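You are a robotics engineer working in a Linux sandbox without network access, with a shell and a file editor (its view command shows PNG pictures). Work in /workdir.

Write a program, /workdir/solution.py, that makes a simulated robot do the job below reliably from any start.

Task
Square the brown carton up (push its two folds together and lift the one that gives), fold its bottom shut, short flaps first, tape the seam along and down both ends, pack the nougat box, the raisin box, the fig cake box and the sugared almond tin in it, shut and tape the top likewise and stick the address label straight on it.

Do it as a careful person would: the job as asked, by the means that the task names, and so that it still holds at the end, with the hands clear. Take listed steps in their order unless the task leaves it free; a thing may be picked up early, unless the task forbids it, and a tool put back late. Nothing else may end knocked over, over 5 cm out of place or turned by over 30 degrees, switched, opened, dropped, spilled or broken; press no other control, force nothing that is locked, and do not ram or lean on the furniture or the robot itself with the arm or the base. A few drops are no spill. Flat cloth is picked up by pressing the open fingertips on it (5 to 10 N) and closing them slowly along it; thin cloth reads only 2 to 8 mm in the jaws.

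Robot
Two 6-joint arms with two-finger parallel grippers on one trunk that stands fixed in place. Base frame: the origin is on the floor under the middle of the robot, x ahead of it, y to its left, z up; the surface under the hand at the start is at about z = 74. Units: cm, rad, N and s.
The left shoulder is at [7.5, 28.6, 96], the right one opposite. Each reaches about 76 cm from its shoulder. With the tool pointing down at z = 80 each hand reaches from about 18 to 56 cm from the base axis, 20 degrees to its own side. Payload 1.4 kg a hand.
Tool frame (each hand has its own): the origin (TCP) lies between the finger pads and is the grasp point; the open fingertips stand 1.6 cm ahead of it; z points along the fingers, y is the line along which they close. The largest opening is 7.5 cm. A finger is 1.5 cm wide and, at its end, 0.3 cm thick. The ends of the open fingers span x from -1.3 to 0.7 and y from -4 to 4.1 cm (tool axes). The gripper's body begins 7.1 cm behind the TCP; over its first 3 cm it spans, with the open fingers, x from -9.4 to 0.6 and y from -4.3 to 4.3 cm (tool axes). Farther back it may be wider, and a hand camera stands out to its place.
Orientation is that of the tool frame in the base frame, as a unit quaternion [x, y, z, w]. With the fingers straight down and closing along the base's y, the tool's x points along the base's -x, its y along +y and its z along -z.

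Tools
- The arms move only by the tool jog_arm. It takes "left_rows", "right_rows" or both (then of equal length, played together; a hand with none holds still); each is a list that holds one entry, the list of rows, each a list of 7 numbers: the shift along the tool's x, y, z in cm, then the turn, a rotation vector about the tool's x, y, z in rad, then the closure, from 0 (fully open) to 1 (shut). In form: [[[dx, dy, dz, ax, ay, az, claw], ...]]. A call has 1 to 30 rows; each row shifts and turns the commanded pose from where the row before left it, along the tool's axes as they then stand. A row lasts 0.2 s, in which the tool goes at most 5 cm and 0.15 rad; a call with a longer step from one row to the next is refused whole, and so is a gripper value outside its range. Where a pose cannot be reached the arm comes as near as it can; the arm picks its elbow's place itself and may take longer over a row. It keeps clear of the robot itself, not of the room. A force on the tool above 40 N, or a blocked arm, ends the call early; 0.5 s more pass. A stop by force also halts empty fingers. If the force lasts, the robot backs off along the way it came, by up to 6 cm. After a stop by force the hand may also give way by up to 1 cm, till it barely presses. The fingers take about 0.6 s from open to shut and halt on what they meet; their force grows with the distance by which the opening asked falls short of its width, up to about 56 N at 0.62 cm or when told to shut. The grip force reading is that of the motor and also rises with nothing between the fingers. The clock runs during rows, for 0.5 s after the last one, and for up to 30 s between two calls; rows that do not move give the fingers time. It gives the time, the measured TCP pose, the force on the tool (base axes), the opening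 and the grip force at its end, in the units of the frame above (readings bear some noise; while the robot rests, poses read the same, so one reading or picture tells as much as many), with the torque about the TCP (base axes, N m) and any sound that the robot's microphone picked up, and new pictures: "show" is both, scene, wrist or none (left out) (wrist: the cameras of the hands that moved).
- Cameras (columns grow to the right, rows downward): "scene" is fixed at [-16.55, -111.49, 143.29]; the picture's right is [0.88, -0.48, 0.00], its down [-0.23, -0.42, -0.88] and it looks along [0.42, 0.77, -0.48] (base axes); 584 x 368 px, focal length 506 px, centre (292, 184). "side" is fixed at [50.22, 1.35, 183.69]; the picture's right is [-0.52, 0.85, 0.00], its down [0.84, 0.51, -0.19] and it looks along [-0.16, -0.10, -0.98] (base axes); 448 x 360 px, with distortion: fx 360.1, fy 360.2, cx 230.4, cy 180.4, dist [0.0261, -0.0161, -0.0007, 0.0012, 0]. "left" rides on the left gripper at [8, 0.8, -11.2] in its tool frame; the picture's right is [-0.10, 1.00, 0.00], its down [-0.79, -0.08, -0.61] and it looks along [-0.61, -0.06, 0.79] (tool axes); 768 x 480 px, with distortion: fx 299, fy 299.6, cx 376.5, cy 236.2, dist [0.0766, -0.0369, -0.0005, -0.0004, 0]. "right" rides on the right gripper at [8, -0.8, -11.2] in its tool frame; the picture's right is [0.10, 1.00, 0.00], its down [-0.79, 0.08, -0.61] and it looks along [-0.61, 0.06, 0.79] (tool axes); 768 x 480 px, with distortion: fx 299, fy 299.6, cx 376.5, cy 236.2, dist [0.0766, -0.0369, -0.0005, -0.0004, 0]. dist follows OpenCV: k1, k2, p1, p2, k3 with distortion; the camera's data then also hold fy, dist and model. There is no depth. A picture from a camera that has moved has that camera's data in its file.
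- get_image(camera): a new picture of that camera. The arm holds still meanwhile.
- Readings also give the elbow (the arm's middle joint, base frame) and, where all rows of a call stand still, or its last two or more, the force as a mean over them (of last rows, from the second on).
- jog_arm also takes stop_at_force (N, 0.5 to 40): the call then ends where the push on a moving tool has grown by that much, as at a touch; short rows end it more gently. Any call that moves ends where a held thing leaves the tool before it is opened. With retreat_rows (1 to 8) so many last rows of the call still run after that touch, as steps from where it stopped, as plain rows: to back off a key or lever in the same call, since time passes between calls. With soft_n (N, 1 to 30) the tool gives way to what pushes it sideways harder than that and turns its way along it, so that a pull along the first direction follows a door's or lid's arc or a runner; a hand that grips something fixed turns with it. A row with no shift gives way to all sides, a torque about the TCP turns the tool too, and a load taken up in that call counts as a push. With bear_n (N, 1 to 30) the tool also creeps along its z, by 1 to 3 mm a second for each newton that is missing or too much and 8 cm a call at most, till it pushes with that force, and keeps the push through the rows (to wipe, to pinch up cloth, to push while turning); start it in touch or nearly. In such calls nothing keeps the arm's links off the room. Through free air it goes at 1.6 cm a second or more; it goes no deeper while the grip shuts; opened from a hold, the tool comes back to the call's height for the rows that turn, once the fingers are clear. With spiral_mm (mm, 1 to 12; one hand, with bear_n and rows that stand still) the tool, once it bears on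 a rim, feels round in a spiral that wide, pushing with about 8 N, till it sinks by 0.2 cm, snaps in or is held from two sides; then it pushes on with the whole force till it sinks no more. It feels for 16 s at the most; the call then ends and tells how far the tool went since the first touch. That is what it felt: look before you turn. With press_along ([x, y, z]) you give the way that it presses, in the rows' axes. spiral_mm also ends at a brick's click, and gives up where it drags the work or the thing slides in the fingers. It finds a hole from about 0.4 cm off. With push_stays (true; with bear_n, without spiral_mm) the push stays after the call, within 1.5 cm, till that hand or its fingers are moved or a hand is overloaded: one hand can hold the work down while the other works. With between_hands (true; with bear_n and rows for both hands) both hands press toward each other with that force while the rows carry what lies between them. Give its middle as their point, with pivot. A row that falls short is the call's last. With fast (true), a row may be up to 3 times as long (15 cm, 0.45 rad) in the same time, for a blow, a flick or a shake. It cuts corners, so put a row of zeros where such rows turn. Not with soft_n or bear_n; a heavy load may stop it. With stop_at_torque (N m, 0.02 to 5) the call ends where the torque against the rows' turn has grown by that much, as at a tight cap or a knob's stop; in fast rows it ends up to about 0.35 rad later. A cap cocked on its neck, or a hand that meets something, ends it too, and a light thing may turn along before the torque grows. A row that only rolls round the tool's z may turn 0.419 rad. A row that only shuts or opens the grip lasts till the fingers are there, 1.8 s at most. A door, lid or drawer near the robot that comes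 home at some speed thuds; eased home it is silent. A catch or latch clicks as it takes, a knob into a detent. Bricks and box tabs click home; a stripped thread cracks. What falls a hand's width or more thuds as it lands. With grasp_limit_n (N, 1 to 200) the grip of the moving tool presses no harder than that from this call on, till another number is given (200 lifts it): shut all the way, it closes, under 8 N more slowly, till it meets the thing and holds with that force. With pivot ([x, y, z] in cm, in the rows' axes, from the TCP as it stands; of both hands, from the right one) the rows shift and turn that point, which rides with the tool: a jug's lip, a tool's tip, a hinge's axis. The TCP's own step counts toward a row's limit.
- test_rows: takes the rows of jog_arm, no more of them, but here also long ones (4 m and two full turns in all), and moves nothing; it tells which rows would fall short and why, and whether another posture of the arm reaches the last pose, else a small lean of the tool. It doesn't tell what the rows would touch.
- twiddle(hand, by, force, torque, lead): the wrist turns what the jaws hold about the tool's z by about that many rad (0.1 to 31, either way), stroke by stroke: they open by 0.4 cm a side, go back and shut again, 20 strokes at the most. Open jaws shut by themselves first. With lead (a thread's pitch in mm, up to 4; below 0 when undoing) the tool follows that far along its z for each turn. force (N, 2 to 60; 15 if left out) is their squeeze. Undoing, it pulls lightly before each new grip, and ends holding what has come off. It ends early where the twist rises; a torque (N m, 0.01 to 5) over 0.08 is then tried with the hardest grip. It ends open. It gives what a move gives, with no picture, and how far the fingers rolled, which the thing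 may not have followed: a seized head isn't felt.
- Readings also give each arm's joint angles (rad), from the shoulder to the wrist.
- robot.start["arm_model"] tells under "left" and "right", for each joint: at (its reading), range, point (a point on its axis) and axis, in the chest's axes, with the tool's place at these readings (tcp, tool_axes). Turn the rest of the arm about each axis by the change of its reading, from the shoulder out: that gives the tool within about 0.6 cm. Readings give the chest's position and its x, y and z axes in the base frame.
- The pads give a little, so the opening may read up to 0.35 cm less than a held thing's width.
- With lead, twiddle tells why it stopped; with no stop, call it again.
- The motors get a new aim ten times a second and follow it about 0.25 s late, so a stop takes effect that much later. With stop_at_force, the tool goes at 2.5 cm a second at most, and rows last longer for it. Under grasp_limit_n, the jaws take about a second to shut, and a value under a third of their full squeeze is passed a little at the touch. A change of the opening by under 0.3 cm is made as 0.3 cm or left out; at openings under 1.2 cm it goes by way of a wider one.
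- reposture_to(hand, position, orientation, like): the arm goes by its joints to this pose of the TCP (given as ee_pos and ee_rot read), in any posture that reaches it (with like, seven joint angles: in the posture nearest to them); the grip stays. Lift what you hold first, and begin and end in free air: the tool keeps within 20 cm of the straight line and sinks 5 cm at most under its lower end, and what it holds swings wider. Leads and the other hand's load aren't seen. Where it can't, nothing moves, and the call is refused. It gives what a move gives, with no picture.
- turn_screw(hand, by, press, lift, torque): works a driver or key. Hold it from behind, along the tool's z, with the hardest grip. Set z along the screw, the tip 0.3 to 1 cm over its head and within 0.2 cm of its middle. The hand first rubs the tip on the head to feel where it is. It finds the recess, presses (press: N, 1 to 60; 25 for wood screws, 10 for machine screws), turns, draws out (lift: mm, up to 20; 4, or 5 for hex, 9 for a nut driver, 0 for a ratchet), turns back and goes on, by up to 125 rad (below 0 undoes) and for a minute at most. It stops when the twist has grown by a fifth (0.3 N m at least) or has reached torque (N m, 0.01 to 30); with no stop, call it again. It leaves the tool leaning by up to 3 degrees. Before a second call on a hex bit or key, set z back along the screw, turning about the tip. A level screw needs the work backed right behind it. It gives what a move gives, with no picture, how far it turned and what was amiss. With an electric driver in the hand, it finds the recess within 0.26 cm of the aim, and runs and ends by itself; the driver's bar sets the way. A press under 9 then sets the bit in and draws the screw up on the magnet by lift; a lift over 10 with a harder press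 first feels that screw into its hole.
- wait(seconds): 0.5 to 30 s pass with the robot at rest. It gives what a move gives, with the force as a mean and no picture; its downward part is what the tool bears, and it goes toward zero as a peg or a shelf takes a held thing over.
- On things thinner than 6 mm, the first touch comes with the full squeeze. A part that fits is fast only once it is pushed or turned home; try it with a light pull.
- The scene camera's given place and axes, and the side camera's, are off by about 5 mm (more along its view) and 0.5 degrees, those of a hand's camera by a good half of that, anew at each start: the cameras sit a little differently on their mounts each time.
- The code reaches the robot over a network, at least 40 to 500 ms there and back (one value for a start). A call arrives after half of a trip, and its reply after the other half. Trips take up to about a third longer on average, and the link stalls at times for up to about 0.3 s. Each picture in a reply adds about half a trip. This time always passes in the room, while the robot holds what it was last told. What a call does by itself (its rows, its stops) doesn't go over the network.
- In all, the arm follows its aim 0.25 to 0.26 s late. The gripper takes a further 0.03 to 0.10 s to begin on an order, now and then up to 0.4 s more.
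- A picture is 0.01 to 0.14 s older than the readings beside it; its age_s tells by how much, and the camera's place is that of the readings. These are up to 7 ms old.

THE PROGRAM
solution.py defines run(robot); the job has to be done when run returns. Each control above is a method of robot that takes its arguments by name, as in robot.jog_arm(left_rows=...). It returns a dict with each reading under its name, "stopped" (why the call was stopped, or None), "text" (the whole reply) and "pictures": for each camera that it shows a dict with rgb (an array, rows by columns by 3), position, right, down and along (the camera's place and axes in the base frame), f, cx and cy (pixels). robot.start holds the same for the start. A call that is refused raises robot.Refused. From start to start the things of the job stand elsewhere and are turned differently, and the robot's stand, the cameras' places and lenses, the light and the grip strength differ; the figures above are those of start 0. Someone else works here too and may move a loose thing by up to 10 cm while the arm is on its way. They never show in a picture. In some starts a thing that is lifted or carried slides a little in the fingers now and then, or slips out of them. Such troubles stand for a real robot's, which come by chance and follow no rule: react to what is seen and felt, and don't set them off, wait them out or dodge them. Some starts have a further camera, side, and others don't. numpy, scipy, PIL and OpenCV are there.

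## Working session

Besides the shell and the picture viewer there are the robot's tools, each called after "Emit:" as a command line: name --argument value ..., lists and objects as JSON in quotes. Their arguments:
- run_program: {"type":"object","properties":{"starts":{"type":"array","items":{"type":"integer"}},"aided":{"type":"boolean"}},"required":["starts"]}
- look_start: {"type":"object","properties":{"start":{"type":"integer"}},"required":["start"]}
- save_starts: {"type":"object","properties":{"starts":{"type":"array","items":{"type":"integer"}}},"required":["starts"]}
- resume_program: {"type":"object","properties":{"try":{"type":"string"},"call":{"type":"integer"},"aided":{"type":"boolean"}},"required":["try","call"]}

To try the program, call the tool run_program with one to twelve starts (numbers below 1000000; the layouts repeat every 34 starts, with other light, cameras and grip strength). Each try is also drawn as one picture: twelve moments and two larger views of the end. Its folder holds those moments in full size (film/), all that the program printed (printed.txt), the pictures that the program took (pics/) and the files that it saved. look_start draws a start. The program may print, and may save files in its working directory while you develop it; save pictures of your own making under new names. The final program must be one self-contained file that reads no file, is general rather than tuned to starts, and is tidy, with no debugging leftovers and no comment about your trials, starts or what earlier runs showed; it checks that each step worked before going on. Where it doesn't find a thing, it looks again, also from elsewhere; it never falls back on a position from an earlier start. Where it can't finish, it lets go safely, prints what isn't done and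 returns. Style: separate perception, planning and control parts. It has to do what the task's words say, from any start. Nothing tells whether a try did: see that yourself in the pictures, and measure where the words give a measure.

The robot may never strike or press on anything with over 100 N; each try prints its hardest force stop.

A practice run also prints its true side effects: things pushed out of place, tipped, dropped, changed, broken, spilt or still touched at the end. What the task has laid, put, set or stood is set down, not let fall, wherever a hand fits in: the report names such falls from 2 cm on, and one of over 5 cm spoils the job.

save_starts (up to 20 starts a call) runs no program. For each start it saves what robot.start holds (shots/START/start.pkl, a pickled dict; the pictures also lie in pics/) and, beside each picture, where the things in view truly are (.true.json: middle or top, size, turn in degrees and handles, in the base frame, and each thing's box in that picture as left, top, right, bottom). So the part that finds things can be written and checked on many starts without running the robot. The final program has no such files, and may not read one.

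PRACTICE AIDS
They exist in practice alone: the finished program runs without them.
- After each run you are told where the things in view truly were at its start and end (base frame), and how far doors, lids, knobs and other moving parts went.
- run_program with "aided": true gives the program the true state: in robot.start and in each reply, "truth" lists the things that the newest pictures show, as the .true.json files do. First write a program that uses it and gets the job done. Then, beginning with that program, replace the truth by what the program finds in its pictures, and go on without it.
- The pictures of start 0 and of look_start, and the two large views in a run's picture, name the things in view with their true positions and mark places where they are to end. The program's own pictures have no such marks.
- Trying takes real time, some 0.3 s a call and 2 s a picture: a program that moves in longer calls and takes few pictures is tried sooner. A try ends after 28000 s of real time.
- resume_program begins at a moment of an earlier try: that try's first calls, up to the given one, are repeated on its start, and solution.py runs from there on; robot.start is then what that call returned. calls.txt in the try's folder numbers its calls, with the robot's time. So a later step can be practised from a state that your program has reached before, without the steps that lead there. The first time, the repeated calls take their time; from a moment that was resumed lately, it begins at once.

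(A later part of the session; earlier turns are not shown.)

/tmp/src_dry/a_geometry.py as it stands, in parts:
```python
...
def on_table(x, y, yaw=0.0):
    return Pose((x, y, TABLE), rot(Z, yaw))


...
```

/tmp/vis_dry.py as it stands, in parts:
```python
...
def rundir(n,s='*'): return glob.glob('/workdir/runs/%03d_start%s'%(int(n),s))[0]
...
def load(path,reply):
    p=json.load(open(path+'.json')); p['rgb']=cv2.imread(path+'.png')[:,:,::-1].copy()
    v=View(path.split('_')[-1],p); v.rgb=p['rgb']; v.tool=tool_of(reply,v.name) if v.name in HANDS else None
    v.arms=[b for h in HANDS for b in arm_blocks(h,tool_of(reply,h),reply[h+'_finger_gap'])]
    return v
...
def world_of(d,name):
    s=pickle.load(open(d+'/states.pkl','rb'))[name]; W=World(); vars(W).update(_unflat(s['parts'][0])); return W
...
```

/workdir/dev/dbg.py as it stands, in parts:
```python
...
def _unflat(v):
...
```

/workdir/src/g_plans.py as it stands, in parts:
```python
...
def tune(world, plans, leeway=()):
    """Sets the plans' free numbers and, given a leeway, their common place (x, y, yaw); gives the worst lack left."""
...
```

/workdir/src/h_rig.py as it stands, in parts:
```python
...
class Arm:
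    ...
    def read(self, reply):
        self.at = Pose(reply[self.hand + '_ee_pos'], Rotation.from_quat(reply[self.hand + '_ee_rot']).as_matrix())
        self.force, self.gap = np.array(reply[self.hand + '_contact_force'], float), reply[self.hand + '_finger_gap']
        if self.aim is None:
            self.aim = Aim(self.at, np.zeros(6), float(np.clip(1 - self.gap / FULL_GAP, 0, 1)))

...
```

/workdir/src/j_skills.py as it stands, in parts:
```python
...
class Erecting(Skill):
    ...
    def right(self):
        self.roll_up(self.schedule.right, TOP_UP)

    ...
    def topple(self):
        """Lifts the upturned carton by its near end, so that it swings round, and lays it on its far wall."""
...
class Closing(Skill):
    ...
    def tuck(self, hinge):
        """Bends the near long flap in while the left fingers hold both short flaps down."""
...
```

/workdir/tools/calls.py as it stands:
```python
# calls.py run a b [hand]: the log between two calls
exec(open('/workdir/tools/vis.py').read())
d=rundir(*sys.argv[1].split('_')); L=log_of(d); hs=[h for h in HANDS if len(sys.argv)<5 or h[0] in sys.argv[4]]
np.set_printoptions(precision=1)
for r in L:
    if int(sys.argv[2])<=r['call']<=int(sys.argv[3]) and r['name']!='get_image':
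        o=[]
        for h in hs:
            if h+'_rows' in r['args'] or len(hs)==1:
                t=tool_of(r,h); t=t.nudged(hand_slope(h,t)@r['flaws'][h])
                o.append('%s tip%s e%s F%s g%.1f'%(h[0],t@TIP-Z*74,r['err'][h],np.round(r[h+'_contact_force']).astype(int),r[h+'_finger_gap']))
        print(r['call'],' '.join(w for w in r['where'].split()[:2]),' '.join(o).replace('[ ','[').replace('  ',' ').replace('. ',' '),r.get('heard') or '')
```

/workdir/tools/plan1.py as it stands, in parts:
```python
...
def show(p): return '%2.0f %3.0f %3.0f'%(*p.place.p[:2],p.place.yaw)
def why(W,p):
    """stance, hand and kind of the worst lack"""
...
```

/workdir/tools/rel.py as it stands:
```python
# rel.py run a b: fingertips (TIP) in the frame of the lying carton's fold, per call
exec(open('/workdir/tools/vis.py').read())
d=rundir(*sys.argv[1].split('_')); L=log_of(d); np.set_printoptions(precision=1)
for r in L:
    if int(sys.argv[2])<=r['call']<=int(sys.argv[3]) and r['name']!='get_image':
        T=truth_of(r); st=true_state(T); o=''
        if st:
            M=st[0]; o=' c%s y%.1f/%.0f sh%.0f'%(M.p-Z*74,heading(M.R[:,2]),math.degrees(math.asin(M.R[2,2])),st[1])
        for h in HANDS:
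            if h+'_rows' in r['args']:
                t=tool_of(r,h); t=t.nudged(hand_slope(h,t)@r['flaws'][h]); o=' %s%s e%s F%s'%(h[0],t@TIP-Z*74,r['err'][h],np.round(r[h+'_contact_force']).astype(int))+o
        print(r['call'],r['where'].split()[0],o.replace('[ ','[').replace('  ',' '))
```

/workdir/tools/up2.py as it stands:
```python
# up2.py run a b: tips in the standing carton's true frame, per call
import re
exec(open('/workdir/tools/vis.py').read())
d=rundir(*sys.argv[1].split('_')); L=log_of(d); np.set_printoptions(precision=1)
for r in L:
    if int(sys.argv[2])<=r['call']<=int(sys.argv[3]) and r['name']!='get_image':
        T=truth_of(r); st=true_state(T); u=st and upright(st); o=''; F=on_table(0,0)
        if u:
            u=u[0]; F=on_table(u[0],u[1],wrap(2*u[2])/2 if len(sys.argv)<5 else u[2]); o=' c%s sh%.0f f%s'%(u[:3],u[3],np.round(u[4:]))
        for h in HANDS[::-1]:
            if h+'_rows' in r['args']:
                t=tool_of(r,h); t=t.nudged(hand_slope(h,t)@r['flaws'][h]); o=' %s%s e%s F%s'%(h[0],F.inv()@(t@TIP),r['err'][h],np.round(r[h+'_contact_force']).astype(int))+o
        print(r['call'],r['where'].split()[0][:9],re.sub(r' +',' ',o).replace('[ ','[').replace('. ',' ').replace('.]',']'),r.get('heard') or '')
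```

```bash
cd /workdir; python3 tools/up2.py 109 320 336 | tail -n 12; python3 tools/tape.py 109 350 450 | cut -c1-150
```

```text
321 fold:2321  l[-2.3 4 20.7] e[0.2 -0.6 0.7] F[-1 6 3] r[-2.6 -4.4 21 ] e[0.4 0.4 0.4] F[1 -6 2] c[42.8 -12 -1.6] sh-0 f[87 52 87 51] 
322 fold:2321  l[-2.3 4 20.5] e[0.2 -0.5 0.8] F[-2 6 3] r[-2.6 -4.3 20.9] e[0.4 0.3 0.5] F[-1 -5 2] c[42.8 -12 -1.6] sh-0 f[87 54 87 53] 
323 fold:2321  l[-2.4 4 20.6] e[0.2 -0.5 0.8] F[-1 6 1] r[-2.5 -4.1 21.1] e[0.4 0.2 0.3] F[-1 -4 0] c[42.8 -12.1 -1.8] sh-0 f[87 53 87 53] 
324 fold:2321  l[-2.3 3.5 19.9] e[-0 -1.6 0.6] F[-1 7 5] r[-2.4 -3.2 20.1] e[0.2 0.8 0.4] F[1 -5 5] c[42.8 -12.1 -1.8] sh-0 f[88 66 88 70] 
325 fold:2321  l[-2.3 3 19.9] e[-0 -0.7 0.6] F[-1 6 4] r[-2.6 -1.9 20.2] e[0.3 0 0.4] F[-1 -4 3] c[42.8 -12.4 -1.8] sh-0 f[89 69 89 74] 
326 fold:2321  l[-2.3 2.6 20.2] e[-0 0.3 0.3] F[0 9 3] r[-2.5 -1.2 20.3] e[0.1 -0.2 0.3] F[-1 -6 2] c[42.8 -13 -1.6] sh-0 f[89 68 89 74] 
327 fold:2321  l[-2.3 2.6 20.2] e[0.1 0.3 0.1] F[0 7 4] r[-2.4 -1 20.2] e[0.3 -0.1 0.1] F[-3 -7 3] c[42.8 -12.9 -1.6] sh-0 f[89 67 89 75] 
328 fold:2321  l[-2.2 2.5 19.5] e[0.1 -0.1 -0.2] F[2 6 6] r[-2.4 -0.9 19.6] e[0.3 0 -0.3] F[-2 -6 5] c[42.9 -12.8 -1.5] sh-0 f[89 77 89 81] 
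329 fold:2321  l[-2.2 2.4 18.7] e[0.1 -0.4 -0.3] F[2 5 6] r[-2.4 -0.8 18.7] e[0.3 -0 -0.3] F[-2 -8 6] c[42.9 -12.5 -1.5] sh-0 f[90 88 90 88] 
330 fold:2322  c[42.9 -12.5 -1.6] sh-0 f[90 89 90 88] 
331 fold:2325  l[-1.7 11 24.2] e[-0.1 0 0.1] F[1 -1 1] r[-2 -9.6 23.9] e[0 -0.1 0.3] F[-1 2 -1] c[43 -12.7 -1.5] sh-0 f[87 50 87 50] 
336 rest:2027  l[-16 42.2 27.1] e[-0.1 0.1 -0.1] F[0 0 0] c[42.9 -12.7 -1.6] sh-0 f[87 50 87 50] 
350 take c[43 -12.7] y-1 tip-0.0 roller[25 -38.3 -6.8] fl[50 50.] gun[0.1 0.4 0.1] s67 F[0 1 -5] l26.8 
351 approach c[43 -12.7] y-2 tip0.0 roller[14.2 -0.4 2.7] fl[50 50.] gun[-0.1 0.4 0 ] s36 F[2 -1 -3] l26.8 
352 approach c[42.9 -12.7] y-2 tip-0.1 roller[14.2 -0.3 2.7] fl[50 50.] gun[-0.1 0.3 0 ] s36 F[1 0 -4] l23.7 
357 approach c[42.9 -12.7] y-2 tip-0.1 roller[14.3 0.1 2.6] fl[50 50.] gun[-0.2 0.3 0.1] s36 F[1 -1 -3] l23.9 
358 approach c[42.9 -12.7] y-2 tip-0.1 roller[14.8 0.1 2.4] fl[50 50.] gun[-0.2 0.4 0.1] s36 F[-2 0 -5] l24.0 
359 approach c[42.9 -12.7] y-2 tip-0.1 roller[14.7 -0  2.4] fl[50 50.] gun[-0.2 0.5 0.1] s36 F[0 0 -4] l24.0 
360 tape c[42.9 -12.7] y-2 tip-0.1 roller[14.7 0  2.4] fl[57 54.] gun[-0.2 0.5 0.1] s36 F[-1 1 -4] l20.7 
361 tape c[42.9 -12.7] y-2 tip-0.1 roller[14.7 -0  2.4] fl[78 72.] gun[-0.2 0.5 0.1] s36 F[-2 0 -4] l18.4 
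362 tape c[42.9 -12.7] y-2 tip-0.1 roller[14.7 0.1 2.4] fl[78 72.] gun[-0.2 0.5 0.1] s37 F[0 0 -5] l18.4 
363 tape c[42.9 -12.7] y-2 tip-0.1 roller[14.7 0.1 2.4] fl[90 88.] gun[-0.2 0.5 0.1] s37 F[0 1 -4] l17.1 
364 y_far_leg c[42.9 -12.7] y-2 tip-0.1 roller[14.3 0.2 0.8] fl[90 88.] gun[-0.2 0.5 0.1] s29 F[-2 0 -5] l17.1 
365 y_far_leg c[42.9 -12.7] y-2 tip-0.1 roller[14.3 0 -4.6] fl[90 88.] gun[-0.2 0.6 0.1] s18 F[-3 0 -4] l17.1 
366 lay_leg c[42.9 -12.7] y-2 tip-0.1 roller[13.7 -0.6 -4.9] fl[90 88.] gun[-0.4 0.8 -0.3] s10 F[-3 0 -4] l17.1 
367 lay_leg c[42.9 -12.7] y-2 tip-0.1 roller[12.4 -0.3 -5.7] fl[90 88.] gun[0  0.5 -0.2] s9 F[6 0 -4] l17.1 
368 lay_leg c[42.9 -12.7] y-2 tip-0.1 roller[12.4 -0.5 -5.6] fl[90 88.] gun[0  0.6 -0.3] s10 F[4 1 -6] l17.1 
369 lay_leg c[42.8 -12.5] y-1 tip-0.1 roller[12.4 -0.8 -3.1] fl[90 88.] gun[0.1 0.6 -0.3] s13 F[6 0 -4] l17.1 rip
370 lay_leg c[42.8 -12.5] y-1 tip0.2 roller[12.4 -0.9 -1.4] fl[90 88.] gun[0  0.6 -0.2] s20 F[6 -2 -5] l17.1 
371 y_far_leg c[42.8 -12.5] y-1 tip-0.2 roller[12.7 -0.8 0.4] fl[90 88.] gun[-0  0.5 -0.2] s28 F[1 0 -3] l17.1 
376 y_far_leg c[42.8 -12.6] y-1 tip-0.2 roller[12.4 -0.5 1.3] fl[90 88.] gun[0  0.5 -0.2] s32 F[2 -1 -4] l17.2 
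377 y_far_leg c[42.8 -12.6] y-1 tip-0.2 roller[11 -0.4 2.1] fl[90 88.] gun[-0.1 0.5 -0.1] s34 F[2 -1 -3] l17.2 
378 y_far_leg c[42.8 -12.6] y-1 tip-0.1 roller[10.8 -0.4 2.2] fl[90 88.] gun[0  0.5 -0.2] s35 F[2 0 -2] l17.2 
379 lay_seam c[42.8 -12.6] y-1 tip-0.1 roller[10.6 -0.4 1.7] fl[90 90.] gun[-0  0.6 -0 ] s36 F[2 0 2] l17.1 rip
380 lay_seam c[42.8 -12.6] y-1 tip-0.1 roller[7.4 -0.4 1.6] fl[90 90.] gun[-0.1 0.5 0 ] s33 F[2 -1 4] l17.1 rip
381 lay_seam c[42.8 -12.6] y-1 tip-0.1 roller[3.8 -0.2 1.7] fl[90 90.] gun[-0  0.6 0 ] s30 F[3 -1 4] l17.1 rip
382 _far_half c[42.8 -12.6] y-1 tip-0.1 roller[3.8 -0.2 1.8] fl[90 90.] gun[0  0.5 -0 ] s30 F[2 -1 4] l21.6 
387 lay_seam c[42.8 -12.5] y-1 tip-0.2 roller[-2.1 -0  1.7] fl[90 90.] gun[-0  0.4 -0.1] s36 F[2 -1 5] l21.5 rip, rip
388 lay_seam c[42.8 -12.5] y-1 tip-0.2 roller[-6.6 -0  1.6] fl[90 90.] gun[0  0.4 -0.1] s43 F[1 -2 3] l21.5 rip, rip
389 lay_seam c[42.8 -12.5] y-1 tip-0.2 roller[-10.5  0  1.6] fl[90 90.] gun[-0  0.3 -0.1] s46 F[1 -1 3] l21.5 rip
390 near_half c[42.8 -12.5] y-1 tip-0.2 roller[-11.2  0.1  1.9] fl[90 90.] gun[0.1 0.2 -0.3] s45 F[0 0 -4] l21.5 
391 near_half c[42.8 -12.5] y-1 tip-0.2 roller[-14.1 -0.2  0.5] fl[90 90.] gun[0.1 0.2 -0.4] s42 F[1 -1 -4] l21.5 
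392 near_half c[42.8 -12.5] y-1 tip-0.2 roller[-14.3 -0.1 -1.7] fl[90 90.] gun[0.1 0.2 -0.4] s43 F[0 -1 -3] l21.5 
393 near_half c[42.8 -12.5] y-1 tip-0.2 roller[-13.5 -0.3 -2.2] fl[90 90.] gun[-0  0.3 -0.3] s42 F[0 0 -3] l21.5 
394 near_half c[42.8 -12.5] y-1 tip-0.2 roller[-13.4 -0.1 -2.1] fl[90 90.] gun[0.1 0.2 -0.3] s42 F[-1 0 -4] l21.5 
395 push_on c[43.2 -12.5] y-1 tip-0.2 roller[-13  -0.1 -2.1] fl[90 90.] gun[0  0.3 -0.4] s43 F[0 0 -4] l21.5 
396 push_on c[44.6 -12.6] y0 tip-0.1 roller[-12.8  0  -1.6] fl[90 90.] gun[0  0.5 -0.4] s46 F[0 1 -3] l21.5 
397 push_on c[46.4 -12.5] y0 tip-0.1 roller[-12.9  0.1 -1.8] fl[90 90.] gun[-0  0.5 -0.4] s48 F[-1 0 -3] l21.5 
398 push_on c[47.7 -12.6] y1 tip-0.1 roller[-12.9  0  -2 ] fl[90 90.] gun[0  0.5 -0.4] s51 F[0 0 -4] l21.5 
399 push_on c[49.4 -12.5] y1 tip-0.1 roller[-12.9  0.1 -2.2] fl[90 90.] gun[0.1 0.5 -0.4] s53 F[0 0 -4] l21.5 
400 push_on c[51.2 -12.5] y1 tip-0.1 roller[-13  -0  -2.3] fl[90 90.] gun[0.1 0.5 -0.4] s55 F[0 0 -3] l21.5 
401 _near_leg c[51.2 -12.5] y1 tip-0.1 roller[-13  -0.1 -2.3] fl[90 90.] gun[0  0.5 -0.3] s55 F[0 0 -3] l20.9 
405 _near_leg c[51.2 -12.5] y1 tip-0.1 roller[-13  -0.1 -2.3] fl[90 90.] gun[0.1 0.5 -0.3] s55 F[0 0 -4] l19.4 
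406 _near_leg c[51.2 -12.5] y1 tip-0.1 roller[-13  -0.1 -2.3] fl[90 90.] gun[0.1 0.5 -0.3] s55 F[0 0 -3] l19.3 
407 _near_leg c[51.2 -12.5] y1 tip-0.1 roller[-13  -0.1 -2.3] fl[90 90.] gun[0.1 0.5 -0.3] s55 F[-1 1 -3] l19.3 
408 _near_leg c[51.2 -12.9] y1 tip0.0 roller[-13  0.4 -2.3] fl[90 90.] gun[0.1 0.5 -0.3] s55 F[0 -1 -3] l17.1 
409 lay_leg c[51.2 -12.9] y1 tip-0.0 roller[-13.9  0.3 -2.2] fl[90 90.] gun[0.1 0.5 -0.4] s55 F[0 1 -5] l17.1 
410 lay_leg c[53.3 -12.4] y5 tip-0.1 roller[-13  -0.2 -0.8] fl[90 90.] gun[0.1 0.5 -0.4] s59 F[-5 0 -4] l17.1 
411 lay_leg c[55.1 -11.8] y8 tip-0.1 roller[-13.2  0  -1.8] fl[90 90.] gun[0.1 0.5 -0.4] s59 F[-5 -1 -4] l17.1 rip
412 lay_leg c[57.6 -10.8] y13 tip-0.1 roller[-13.3  0.6 -2.8] fl[90 90.] gun[0  0.6 -0.4] s60 F[-6 -1 -4] l17.1 
413 lay_leg c[61.1 -9.3] y10 tip-0.0 roller[-13.4 -1.9 -3.3] fl[90 90.] gun[0.2 0.6 -0.2] s64 F[-2 0 -4] l10.4 rip
414 _near_leg c[63.9 -7.5] y1 tip-6.8 roller[-12.9 -4.9 -7.8] fl[90 90.] gun[-0  0.8 -0.4] s50 F[-2 0 -5] l10.4 
415 _near_leg c[62.3 -7.5] y2 tip-0.0 roller[-12.8 -5.2 -4.8] fl[90 90.] gun[-0  0.7 -0.3] s45 F[-2 0 -4] l10.4 
416 _near_leg c[62.3 -7.5] y2 tip-0.0 roller[-12.8 -5.2 -4.7] fl[90 90.] gun[0  0.7 -0.3] s39 F[-3 0 -6] l10.4 
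417 _near_leg c[62.3 -7.5] y2 tip-0.0 roller[-20.2 -4.4 -6.3] fl[90 90.] gun[0.1 0.5 -0.3] s35 F[0 0 -4] l10.4 snap
418 _near_leg c[62.3 -7.5] y2 tip-0.0 roller[-19.4 -4.5  1 ] fl[90 90.] gun[-0  0.6 -0.4] s35 F[0 0 -4] l10.3 
419 _near_leg c[63.9 -8 ] y-1 tip-0.1 roller[-20.8 -4.9  1 ] fl[90 90.] gun[-0  0.6 -0.3] s35 F[0 0 -5] l26.7 
423 set_down c[63.9 -8 ] y-1 tip0.1 roller[ 4.1 -43.4 -7.5] fl[90 90.] gun[0.9 0.7 -0.3] s67 F[-1 0 -4] l26.7 
424 lower c[63.9 -8 ] y-1 tip0.1 roller[ 3.9 -43.5 -12.6] fl[90 90.] gun[0.9 0.7 -0.2] s67 F[0 -1 -4] l26.7 
425 lower c[63.9 -8 ] y-1 tip0.1 roller[ 3.7 -43.6 -12.9] fl[90 90.] gun[0.9 0.7 -0.2] s67 F[1 0 -4] l26.7 
426 lower c[63.9 -8 ] y-1 tip0.1 roller[ 4.1 -43.8 -14 ] fl[90 90.] gun[1  0.7 -0.2] s67 F[-1 0 -4] l26.7 
427 lower c[63.9 -8 ] y-1 tip0.1 roller[ 4 -43.9 -14.2] fl[90 90.] gun[1  0.7 -0.2] s67 F[0 0 1] l26.7 
428 set_down c[63.9 -8 ] y-1 tip0.1 roller[ 3.8 -43.8 -14.8] fl[90 90.] gun[1.2 0.5 0.2] s67 F[-1 1 0] l26.7 
429 set_down c[63.9 -8 ] y-1 tip0.1 roller[ 2.5 -44.7 -7.9] fl[90 90.] gun[2.6 1.3 -6.5] s67 F[0 0 -1] l26.7 
430 approach c[63.9 -8 ] y-1 tip-0.0 roller[ 2.5 -44.7 -7.7] fl[90 90.] gun[2.6 1.4 -6.5] s67 F[1 0 0] l13.5 
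431 approach c[63.9 -8 ] y-1 tip0.1 roller[-2.6 -8  9.7] fl[90 90.] s41 F[-2 0 2] l13.6 
436 approach c[63.9 -8 ] y-1 tip0.1 roller[-2.5 -8.1 9.6] fl[90 90.] s41 F[-1 0 0] l13.6 
437 approach c[63.9 -8 ] y-1 tip0.1 roller[-2.5 -8  9.3] fl[90 90.] s42 F[0 0 -1] l13.5 
438 approach c[63.9 -8 ] y-1 tip0.1 roller[-2.4 -8.1 9.5] fl[90 90.] s42 F[1 0 -2] l13.5 
439 topple c[63.9 -8 ] y-1 tip0.1 roller[1 -5  9.2] fl[90 90.] s41 F[-2 0 0] l13.3 
440 topple c[63.9 -8 ] y-1 tip0.1 roller[1.1 -5  8.8] fl[90 90.] s41 F[-1 0 0] l12.4 
441 topple c[63.9 -8 ] y-1 tip0.1 roller[1.1 -5  8.9] fl[90 90.] s40 F[0 -1 0] l12.8 
442 topple c[63.9 -8 ] y-1 tip0.1 roller[1.1 -4.2 8.8] fl[90 90.] s40 F[-1 0 2] l13.0 
443 topple c[63.9 -7.9] y-2 tip0.1 roller[0.9 -3.8 8.9] fl[90 90.] s40 F[-1 -6 -1] l13.0 
444 topple c[53.2 -3.6] y-7 tip-82.4 roller[-8.3 -3.6 11.9] fl[90 90.] s73 F[-2 -5 -2] l27.0 
445 topple c[47.5 -3.5] y4 tip-86.0 roller[-9.5 -3.5 11.8] fl[90 90.] s73 F[2 -6 2] l22.2 
446 topple c[47 -3.4] y75 tip-89.6 roller[-10.2 -3.4 11.4] fl[90 90.] s73 F[1 0 0] l21.8 
447 topple c[47 -3.4] y75 tip-89.6 roller[-14.4 -8.2 10.6] fl[90 90.] s73 F[0 0 0] l25.6 
```

```bash
cd /workdir; python3 tools/calls.py 109 405 419 l | cut -c1-120;  python3 tools/calls.py 109 363 370 l | cut -c1-120; python3 tools/rel.py 109 451 480 | cut -c1-170
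```

```text
405 lay_near_leg:2581 tape:2520 l tip[46.4 -7.3 20 ] e[0 -0.1 0.2] F[0 0 0] g0.0 
406 lay_near_leg:2581 tape:2520 l tip[46.3 -7.4 19.9] e[0.1 -0.1 0.3] F[-1 1 0] g0.0 
407 lay_near_leg:2581 tape:2520 l tip[46.3 -7.4 19.8] e[0.1 -0.1 0.4] F[-1 2 0] g0.0 
408 lay_near_leg:2582 tape:2520 l tip[45.7 -7 17.6] e[0.8 -0.5 0.3] F[-3 2 16] g0.0 
409 roll:2480 lay_leg:2529 l tip[45.7 -7 17.6] e[0.8 -0.5 0.3] F[-2 2 15] g0.0 
410 roll:2480 roll_on_wall:2486 l tip[45.9 -7.2 17.6] e[0.6 -0.3 0.3] F[0 0 10] g0.0 
411 roll:2480 roll_on_wall:2486 l tip[45.9 -7.2 17.6] e[0.5 -0.3 0.3] F[0 0 11] g0.0 rip
412 roll:2480 roll_on_wall:2486 l tip[45.9 -7.2 17.6] e[0.5 -0.3 0.3] F[0 0 11] g0.0 
413 roll:2480 roll_on_wall:2486 l tip[42.4 -4.1 10.8] e[4.1 -3.4 6.9] F[-1 1 0] g0.0 rip
414 roll:2480 lay_near_leg:2587 l tip[42.4 -4.1 10.8] e[4.1 -3.4 7 ] F[1 0 0] g0.0 
415 roll:2480 lay_near_leg:2587 l tip[42.4 -4.1 10.8] e[4.1 -3.4 7 ] F[0 0 1] g0.0 
416 roll:2480 lay_near_leg:2587 l tip[42.4 -4 10.8] e[4.1 -3.4 7 ] F[0 0 -1] g0.0 
417 roll:2479 lay_near_leg:2588 l tip[42.4 -4.1 10.8] e[4.1 -3.4 7 ] F[0 0 0] g0.0 snap
418 roll:2480 lay_near_leg:2588 l tip[42.4 -4 10.7] e[4.1 -3.4 7 ] F[0 0 0] g0.0 
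419 lay_near_leg:2590 tape:2520 l tip[51.6 -1.9 27.3] e[-0.1 0.1 0.1] F[2 -1 0] g0.0 
363 tape:2513 insist:2094 l tip[36.6 -12.5 17.6] e[0.2 -0.3 0.2] F[0 1 13] g6.0 
364 roll:2479 lay_far_leg:2540 l tip[36.6 -12.5 17.7] e[0.2 -0.3 0.2] F[1 1 12] g6.0 
365 roll:2480 lay_far_leg:2540 l tip[36.6 -12.5 17.7] e[0.2 -0.3 0.2] F[0 1 13] g6.0 
366 roll:2480 lay_leg:2529 l tip[36.6 -12.5 17.7] e[0.2 -0.3 0.2] F[1 0 14] g6.0 
367 roll:2480 roll_on_wall:2486 l tip[36.6 -12.5 17.7] e[0.2 -0.3 0.2] F[0 1 14] g6.0 
368 roll:2480 roll_on_wall:2486 l tip[36.6 -12.5 17.7] e[0.2 -0.3 0.2] F[0 0 13] g6.0 
369 roll:2480 roll_on_wall:2486 l tip[36.6 -12.6 17.7] e[0.2 -0.3 0.2] F[0 -1 14] g6.0 rip
370 roll:2480 roll_on_wall:2486 l tip[36.6 -12.6 17.7] e[0.2 -0.3 0.2] F[0 0 13] g6.0 
452 rest:2027  l[28. 30.2 26.9] e[0. -0.1 0.1] F[1 -1 -1] c[47. -3.5 11.4] y176.2/-0 sh0
453 approach:2147  r[33.4 5.9 13.5] e[-0. -0.2 0. ] F[0 0 0] c[47. -3.5 11.4] y176.2/-0 sh0
457 approach:2152  r[33.5 5.8 13.4] e[-0. -0.1 0.1] F[0 -1 0] c[47. -3.4 11.4] y176.5/-0 sh0
458 approach:2152  r[33.4 5.9 13.4] e[0. -0.1 0.1] F[0 -1 1] c[47. -3.4 11.4] y176.5/-0 sh0
459 approach:2152  r[33.4 5.7 13.4] e[0. 0. 0.1] F[0 -1 0] c[47. -3.4 11.4] y176.5/-0 sh0
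460 draw:2163  r[37.8 4.5 11.1] e[-0.2 0.1 -0.1] F[-1 1 1] c[47.2 -3.4 11.4] y176.0/0 sh0
461 draw:2163  r[37.7 4.5 10.9] e[-0.1 0.1 0.1] F[-1 -1 1] c[47.2 -3.4 11.4] y175.9/-0 sh0
462 draw:2163  r[37.6 4.6 10.9] e[0. 0.1 0.1] F[0 -1 1] c[47.2 -3.4 11.4] y175.9/-0 sh0
463 draw:2164  r[37.6 4.6 10.7] e[0.1 0. 0.3] F[1 -1 0] c[46. -4.7 11.9] y167.4/-0 sh0
464 draw:2168  r[38.  4. 10.7] e[0.3 -0.3 0.3] F[-1 0 0] c[47.1 -4.5 11.9] y172.5/-0 sh0
465 draw:2168  r[38.4 3.7 10.7] e[-0.1 -0.  0.3] F[-2 1 1] c[47.4 -4.7 11.9] y172.4/0 sh0
466 draw:2168  r[38.3 3.7 10.7] e[-0.1 -0.  0.3] F[-1 1 -1] c[47.4 -4.7 11.9] y172.4/0 sh0
467 draw:2169  r[38.3 3.7 10.7] e[-0.1 0.  0.3] F[0 1 -1] c[47.4 -6.1 11.3] y166.5/0 sh0
468 draw:2170  r[34.1 4.3 13.9] e[-0.  0.2 -0.4] F[0 0 -1] c[47.4 -6.1 11.4] y166.5/-0 sh0
469 approach:2147  r[39. -27.5 27.7] e[-0.1 -0.2 -0.2] F[0 2 0] c[47.4 -6.1 11.4] y166.4/0 sh0
470 approach:2147  r[35.1 -12.4 12.3] e[0.1 0.2 0.5] F[-1 -2 0] c[47.7 -5.8 11.4] y164.0/-0 sh0
471 approach:2147  l[33.7 9.9 8.3] e[0.1 -0.6 0.4] F[1 0 0] c[47.6 -5.8 11.4] y163.7/-0 sh0
472 approach:2147  l[35.1 4.5 12.5] e[0.1 -0.3 0.3] F[-1 0 0] c[47.6 -5.8 11.4] y163.7/-0 sh0
477 approach:2147  l[36.3 5.2 12.7] e[0. -0.2 0.1] F[0 -1 -1] c[47.6 -5.7 11.4] y163.7/-0 sh0
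478 approach:2147  r[33.4 -11.2 12.7] e[-0.2 -0.  0.1] F[-1 -2 1] c[47.3 -5.5 11.4] y160.0/-0 sh0
```

```bash
cd /workdir; python3 - <<'E'
from PIL import Image
import glob
d='runs/109_start38/'
fs=sorted(glob.glob(d+'c42[0-2]_*.png')+glob.glob(d+'c43[2-5]_*.png')+glob.glob(d+'c44[89]_*.png')+glob.glob(d+'c45[01]_*.png')); print(fs)
W=Image.new('RGB',(1536,1440))
for i,f in enumerate([f for f in fs if 'scene' in f or 'left' in f or 'right' in f][:8]):
    if i>=6: break
    W.paste(Image.open(f).resize((768,480)),((i%2)*768,(i//2)*480))
W.save('view/a.png')
E
```

```text
['runs/109_start38/c420_left.png', 'runs/109_start38/c421_scene.png', 'runs/109_start38/c422_side.png', 'runs/109_start38/c432_left.png', 'runs/109_start38/c433_right.png', 'runs/109_start38/c434_scene.png', 'runs/109_start38/c435_side.png', 'runs/109_start38/c448_left.png', 'runs/109_start38/c449_right.png', 'runs/109_start38/c450_scene.png', 'runs/109_start38/c451_side.png']
```

View /workdir/view/a.png

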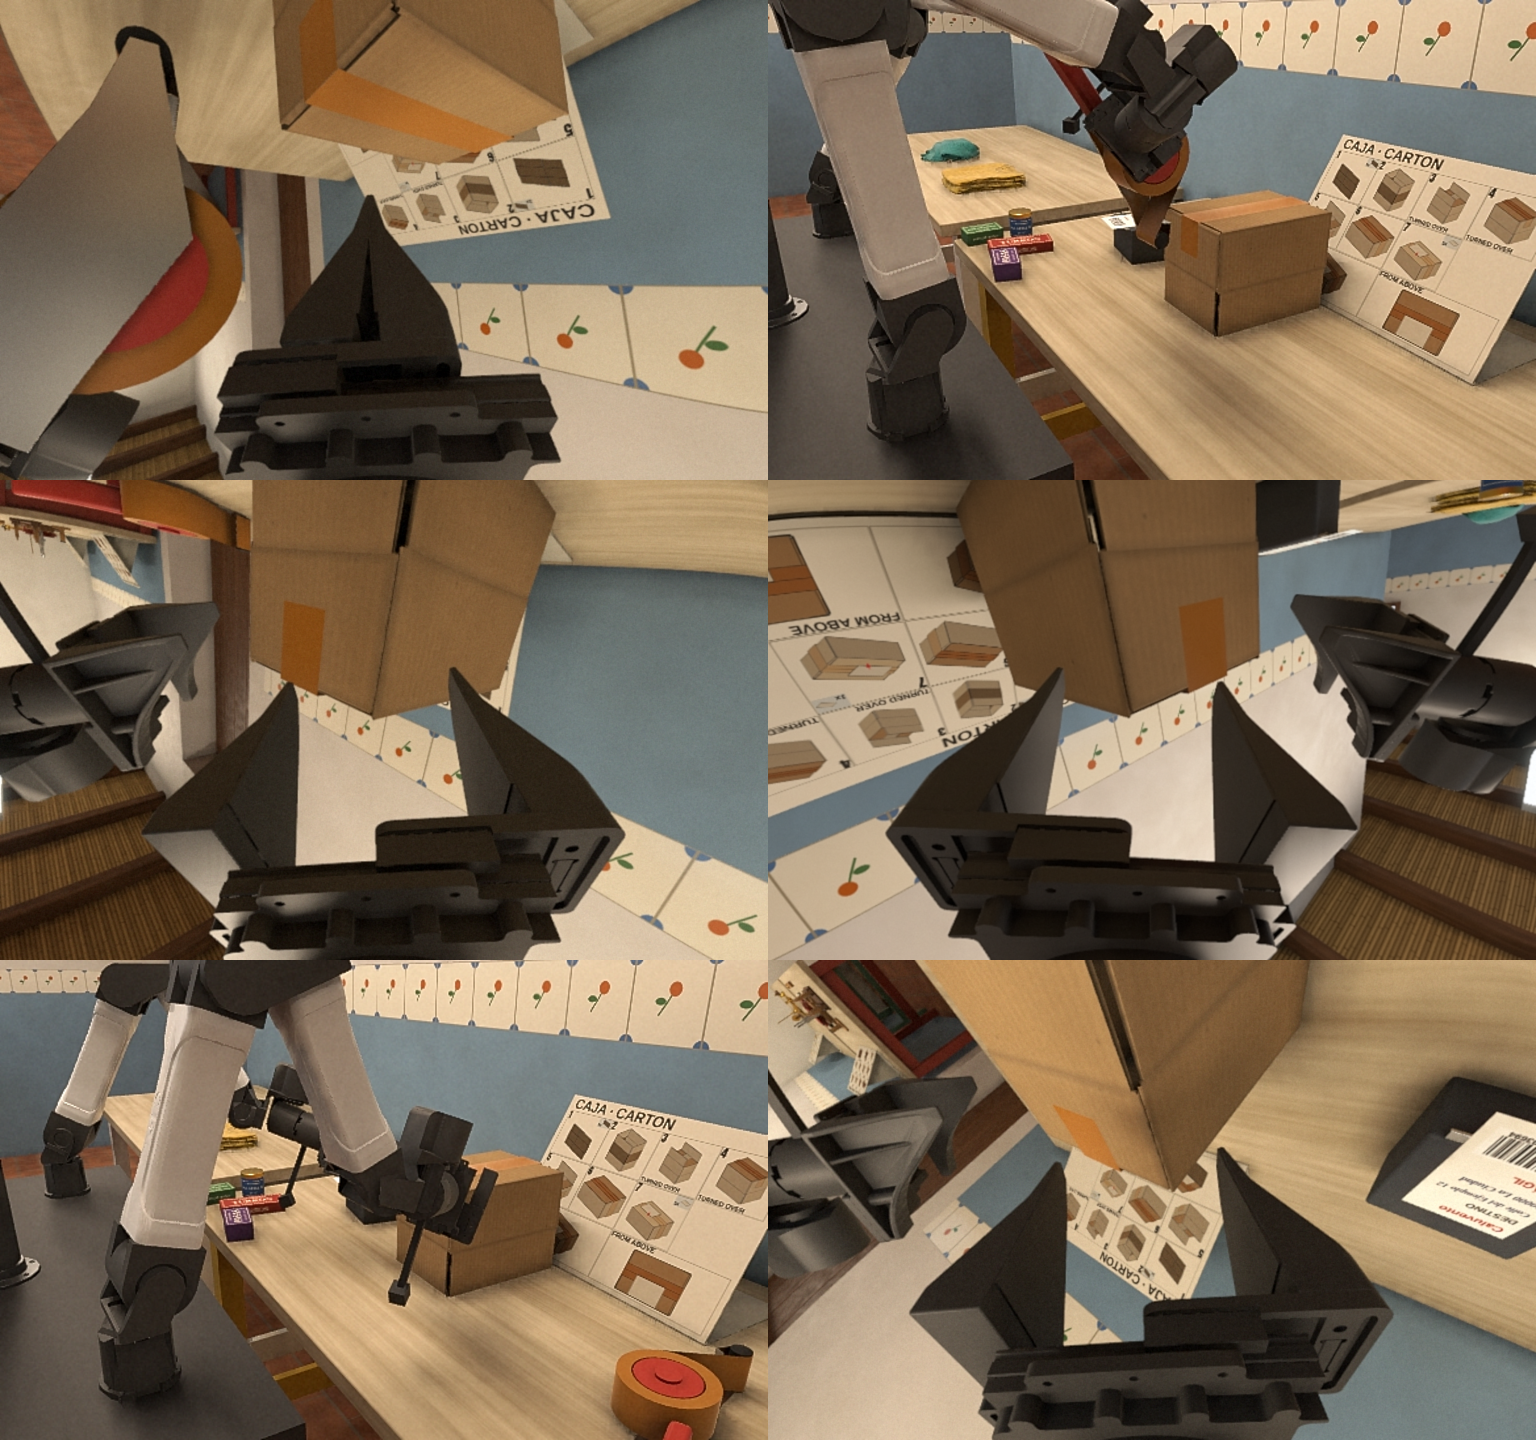

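```bash
cd /workdir
cat > /tmp/t.py <<'E'
__name__='x'
exec(open('/workdir/tools/plan1.py').read())
d=rundir(109); s=pickle.load(open(d+'/states.pkl','rb'))['13']; print(len(s['parts']))
W=world_of(d,'13')
S=[_unflat(p) for p in s['parts']]
for x in S:
    if isinstance(x,dict): print(list(x)[:12])
E
python3 /tmp/t.py; grep -n "def mark" -A22 dev/dbg.py
```

```text
7
['belief', 'shapes', 'held', 'casts', 'floor']
['heard', 'arms', 'fixed_cameras', 'mounts']
['schedule', 'guesses', 'attempt']
['schedule', 'guesses', 'attempt']
['schedule', 'guesses', 'attempt']
['schedule', 'guesses', 'attempt', 'home']
['schedule', 'guesses', 'attempt']
92:def mark(job, name):
93-    STATES[name] = dict(call=CALLS[0], name=name, parts=[_flat(o)[2] for o in _parts(job)], truth=dict(TRUTH),
94-                        key=(NOW[0], job.rig.arms['left'].at.p, job.rig.arms['right'].at.p))
95-    pickle.dump(STATES, open('states.pkl', 'wb')); pickle.dump(LOG, open('log.pkl', 'wb'))
96-    say('== mark', name, 'sim %.0f real %.0f' % (next((r['time'] for r in LOG[::-1] if 'time' in r), 0), time.time() - T0))
97-def restore(job):
98-    st = job.rig.robot.start
99-    if st['time'] < 0.5: return None
100-    s = min(pickle.loads(zlib.decompress(base64.b64decode(RESUME))), key=lambda s: abs(s['key'][0] - st['time']) + norm(np.array(s['key'][1]) - st['left_ee_pos']) + norm(np.array(s['key'][2]) - st['right_ee_pos']))
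101-    for o, part in zip(_parts(job), s['parts']): vars(o).update(_unflat(part))
102-    for skill in job.skills: skill.schedule = job.skills[0].schedule
103-    job.rig.take(job.rig.robot.start); CALLS[0] = s['call']; NOW[0] = st['time']; TRUTH.update(s['truth'])
104-    return s['name']
105-_find, _update = World.find, World.update
106-def _dfind(self, views, name, *a, **k):
107-    t = time.time(); ok = _find(self, views, name, *a, **k)
108-    say('find', name, self.belief[name] if ok else 'NONE', true_text(name), '%.0fs' % (time.time() - t)); return ok
109-def _dupdate(self, views, name, guesses=()):
110-    t = time.time(); before = self.belief[name].copy()
111-    pickle.dump(_flat([self, name, list(guesses), [(v.name, getattr(v, 'tool', None), v.arms, v.cast, v.call) for v in views]]), open('fit%03d.pkl' % CALLS[0], 'wb'))
112-    fit = _update(self, views, name, guesses)
113-    say('see', name, ''.join(v.name[0] for v in views), before, '->', *((self.belief[name], '%.0f %.2f' % fit.support(name)) if fit else ('NONE',)), true_text(name),
114-        *['%s %s %.0f %.2f' % (n, self.belief[n] * (1, 1, 1, 57, 57, 57), *fit.support(n)) for n in self.held if fit and n in fit.numbers], '%.0fs' % (time.time() - t))
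```

```bash
cd /workdir; cat >> tools/vis.py <<'E'
def schedule_of(d,name):
    S=_unflat(pickle.load(open(d+'/states.pkl','rb'))[name]['parts'][2])['schedule']
    for p in [*vars(S).values(), *S.seal.values(), *S.tuck.values()]:
        if isinstance(p, Plan):
            for k, (usual, _) in p.FREE.items(): vars(p).setdefault(k, usual)
    return S
E
cat > /tmp/t.py <<'E'
__name__='x'
exec(open('/workdir/tools/plan1.py').read())
d=rundir(109); W=world_of(d,'13'); S=schedule_of(d,'13')
print(show(S.topple),S.topple.lack,show(S.right),S.right.lack, W.belief['poster'],W.belief['table'])
for at in ((48.3,-4,0),(47,-3.8,-4.2),(47,-4,0),(48.3,-4,-5),(48.3,-4,5),(50,-4,-5),(51,-4,-8),(51,-4,8),(53,-4,0),(55,-4,0),(51,-7,0),(51,-1,0),(51,-4,-14)):
    p=copy.copy(S.right); p.start=on_table(*at); tune(W,[p]); print(at,'%.1f'%p.lack,why(W,p),[round(getattr(p,k)) for k in p.FREE])
for at in ((48.3,-4,0),(50,-4,0),(51.5,-4,0),(53,-4,0)):
    p=S.topple.at(on_table(*at)); tune(W,[p]); print('topple',at,'%.1f'%p.lack,why(W,p),[round(getattr(p,k)) for k in p.FREE])
E
python3 /tmp/t.py; grep -h "see carton" runs/104_start42/trace.txt | sed -n 1,40p | grep z-axis | cut -c1-170; python3 tools/rel.py 104 0 600 | grep -E "topple" | cut -c1-170
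```

```text
48  -4   0 0.011142065725278094 44  -4  10 0.011038407324076793 [ 73.59 -23.66   0.3 ] [29.89 49.82 -0.33]
(48.3, -4, 0) 0.1  [60, 60, 60, 60]
(47, -3.8, -4.2) 3.7 0rT4 [59, 59, 60, 60]
(47, -4, 0) 2.6 0lT3 [58, 59, 60, 60]
(48.3, -4, -5) 1.3  [60, 60, 60, 60]
(48.3, -4, 5) 1.5 0lT2 [59, 60, 60, 60]
(50, -4, -5) 0.0  [60, 60, 60, 60]
(51, -4, -8) 0.0  [60, 60, 60, 60]
(51, -4, 8) 0.0  [60, 60, 60, 60]
(53, -4, 0) 0.0  [60, 60, 60, 60]
(55, -4, 0) 0.0  [60, 60, 60, 60]
(51, -7, 0) 0.0  [60, 60, 60, 60]
(51, -1, 0) 0.0  [60, 60, 60, 60]
(51, -4, -14) 0.0  [60, 60, 60, 60]
topple (48.3, -4, 0) 0.1  [68, 20]
topple (50, -4, 0) 0.1  [68, 23]
topple (51.5, -4, 0) 0.1  [68, 27]
topple (53, -4, 0) 0.2  [68, 30]
#402 see carton lrss [49.1 -4 -0 ] -> [48.7 -3.9 -0.2] 110 0.77 TRUE [48.9 -3.8 85.4] z-axis -180/0 sh 1 T[1 1 -0 0] B[90 90 90 90] 0s
#410 see carton lrss [48.7 -3.9 -0.2] -> [48.7 -3.9 -0.2] 132 0.84 TRUE [48.8 -3.8 85.4] z-axis -180/0 sh 1 T[1 1 -0 0] B[nan 90 nan 90] 0s
390 topple:2180  r[44. -18.5 13.1] e[0.2 0.2 0.3] F[-1 0 0] l[44. -6.5 13.8] e[-0.  0.1 -0.4] F[-1 0 1] c[55. -12.  12.4] y134.1/-90 sh1
391 topple:2180  r[44.5 -18.4 13.5] e[-0.2 0. -0.1] F[-2 0 0] l[44. -6.3 13.1] e[-0. -0.1 0.3] F[-1 0 0] c[55. -12.  12.4] y134.1/-90 sh1
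392 topple:2180  r[44.5 -18.4 13.5] e[-0.2 0. -0.1] F[-1 0 0] l[44. -6.3 13.1] e[-0. -0.1 0.3] F[-2 0 0] c[55. -12.  12.4] y134.1/-90 sh1
393 topple:2181  r[44.3 -17.4 13.4] e[-0.1 -0.  0. ] F[0 -1 0] l[44.1 -7.4 13.7] e[-0.1 0. -0.3] F[0 0 0] c[55. -12.  12.4] y155.2/-90 sh1
394 topple:2182  r[44.1 -17.1 13.4] e[0.1 -0.3 0. ] F[0 -5 1] l[43.8 -7.9 13.8] e[0.2 0.5 -0.4] F[-1 7 2] c[55. -12.  12.4] y143.1/-90 sh1
395 topple:2183  r[51.9 -8.9 26. ] e[0.6 -0.1 1.7] F[-2 -5 -1] l[52.5 0.3 27.9] e[-0.  0.6 -0.3] F[-2 6 0] c[54.1 -3.7 16. ] y177.5/-7 sh1
396 topple:2184  r[47.5 -8.9 21.8] e[-0.5 -0.1 0.1] F[2 -6 4] l[47.6 0.4 23.5] e[-0.7 0.6 -1.6] F[3 6 4] c[49.2 -3.9 11.7] y179.8/-4 sh1
397 topple:2186  r[46.3 -9.7 21. ] e[0.7 0.1 1. ] F[1 1 0] l[47.1 1.4 22.4] e[-0.2 0.2 -0.5] F[2 -2 0] c[48.9 -3.8 11.4] y-179.7/0 sh1
398 topple:2187  r[44.7 -14.2 24.5] e[0.7 0.2 1.7] F[-1 0 -1] l[45.8 6. 26.1] e[-0.3 0.  0. ] F[0 -1 -1] c[48.9 -3.8 11.4] y-179.7/0 sh1
```

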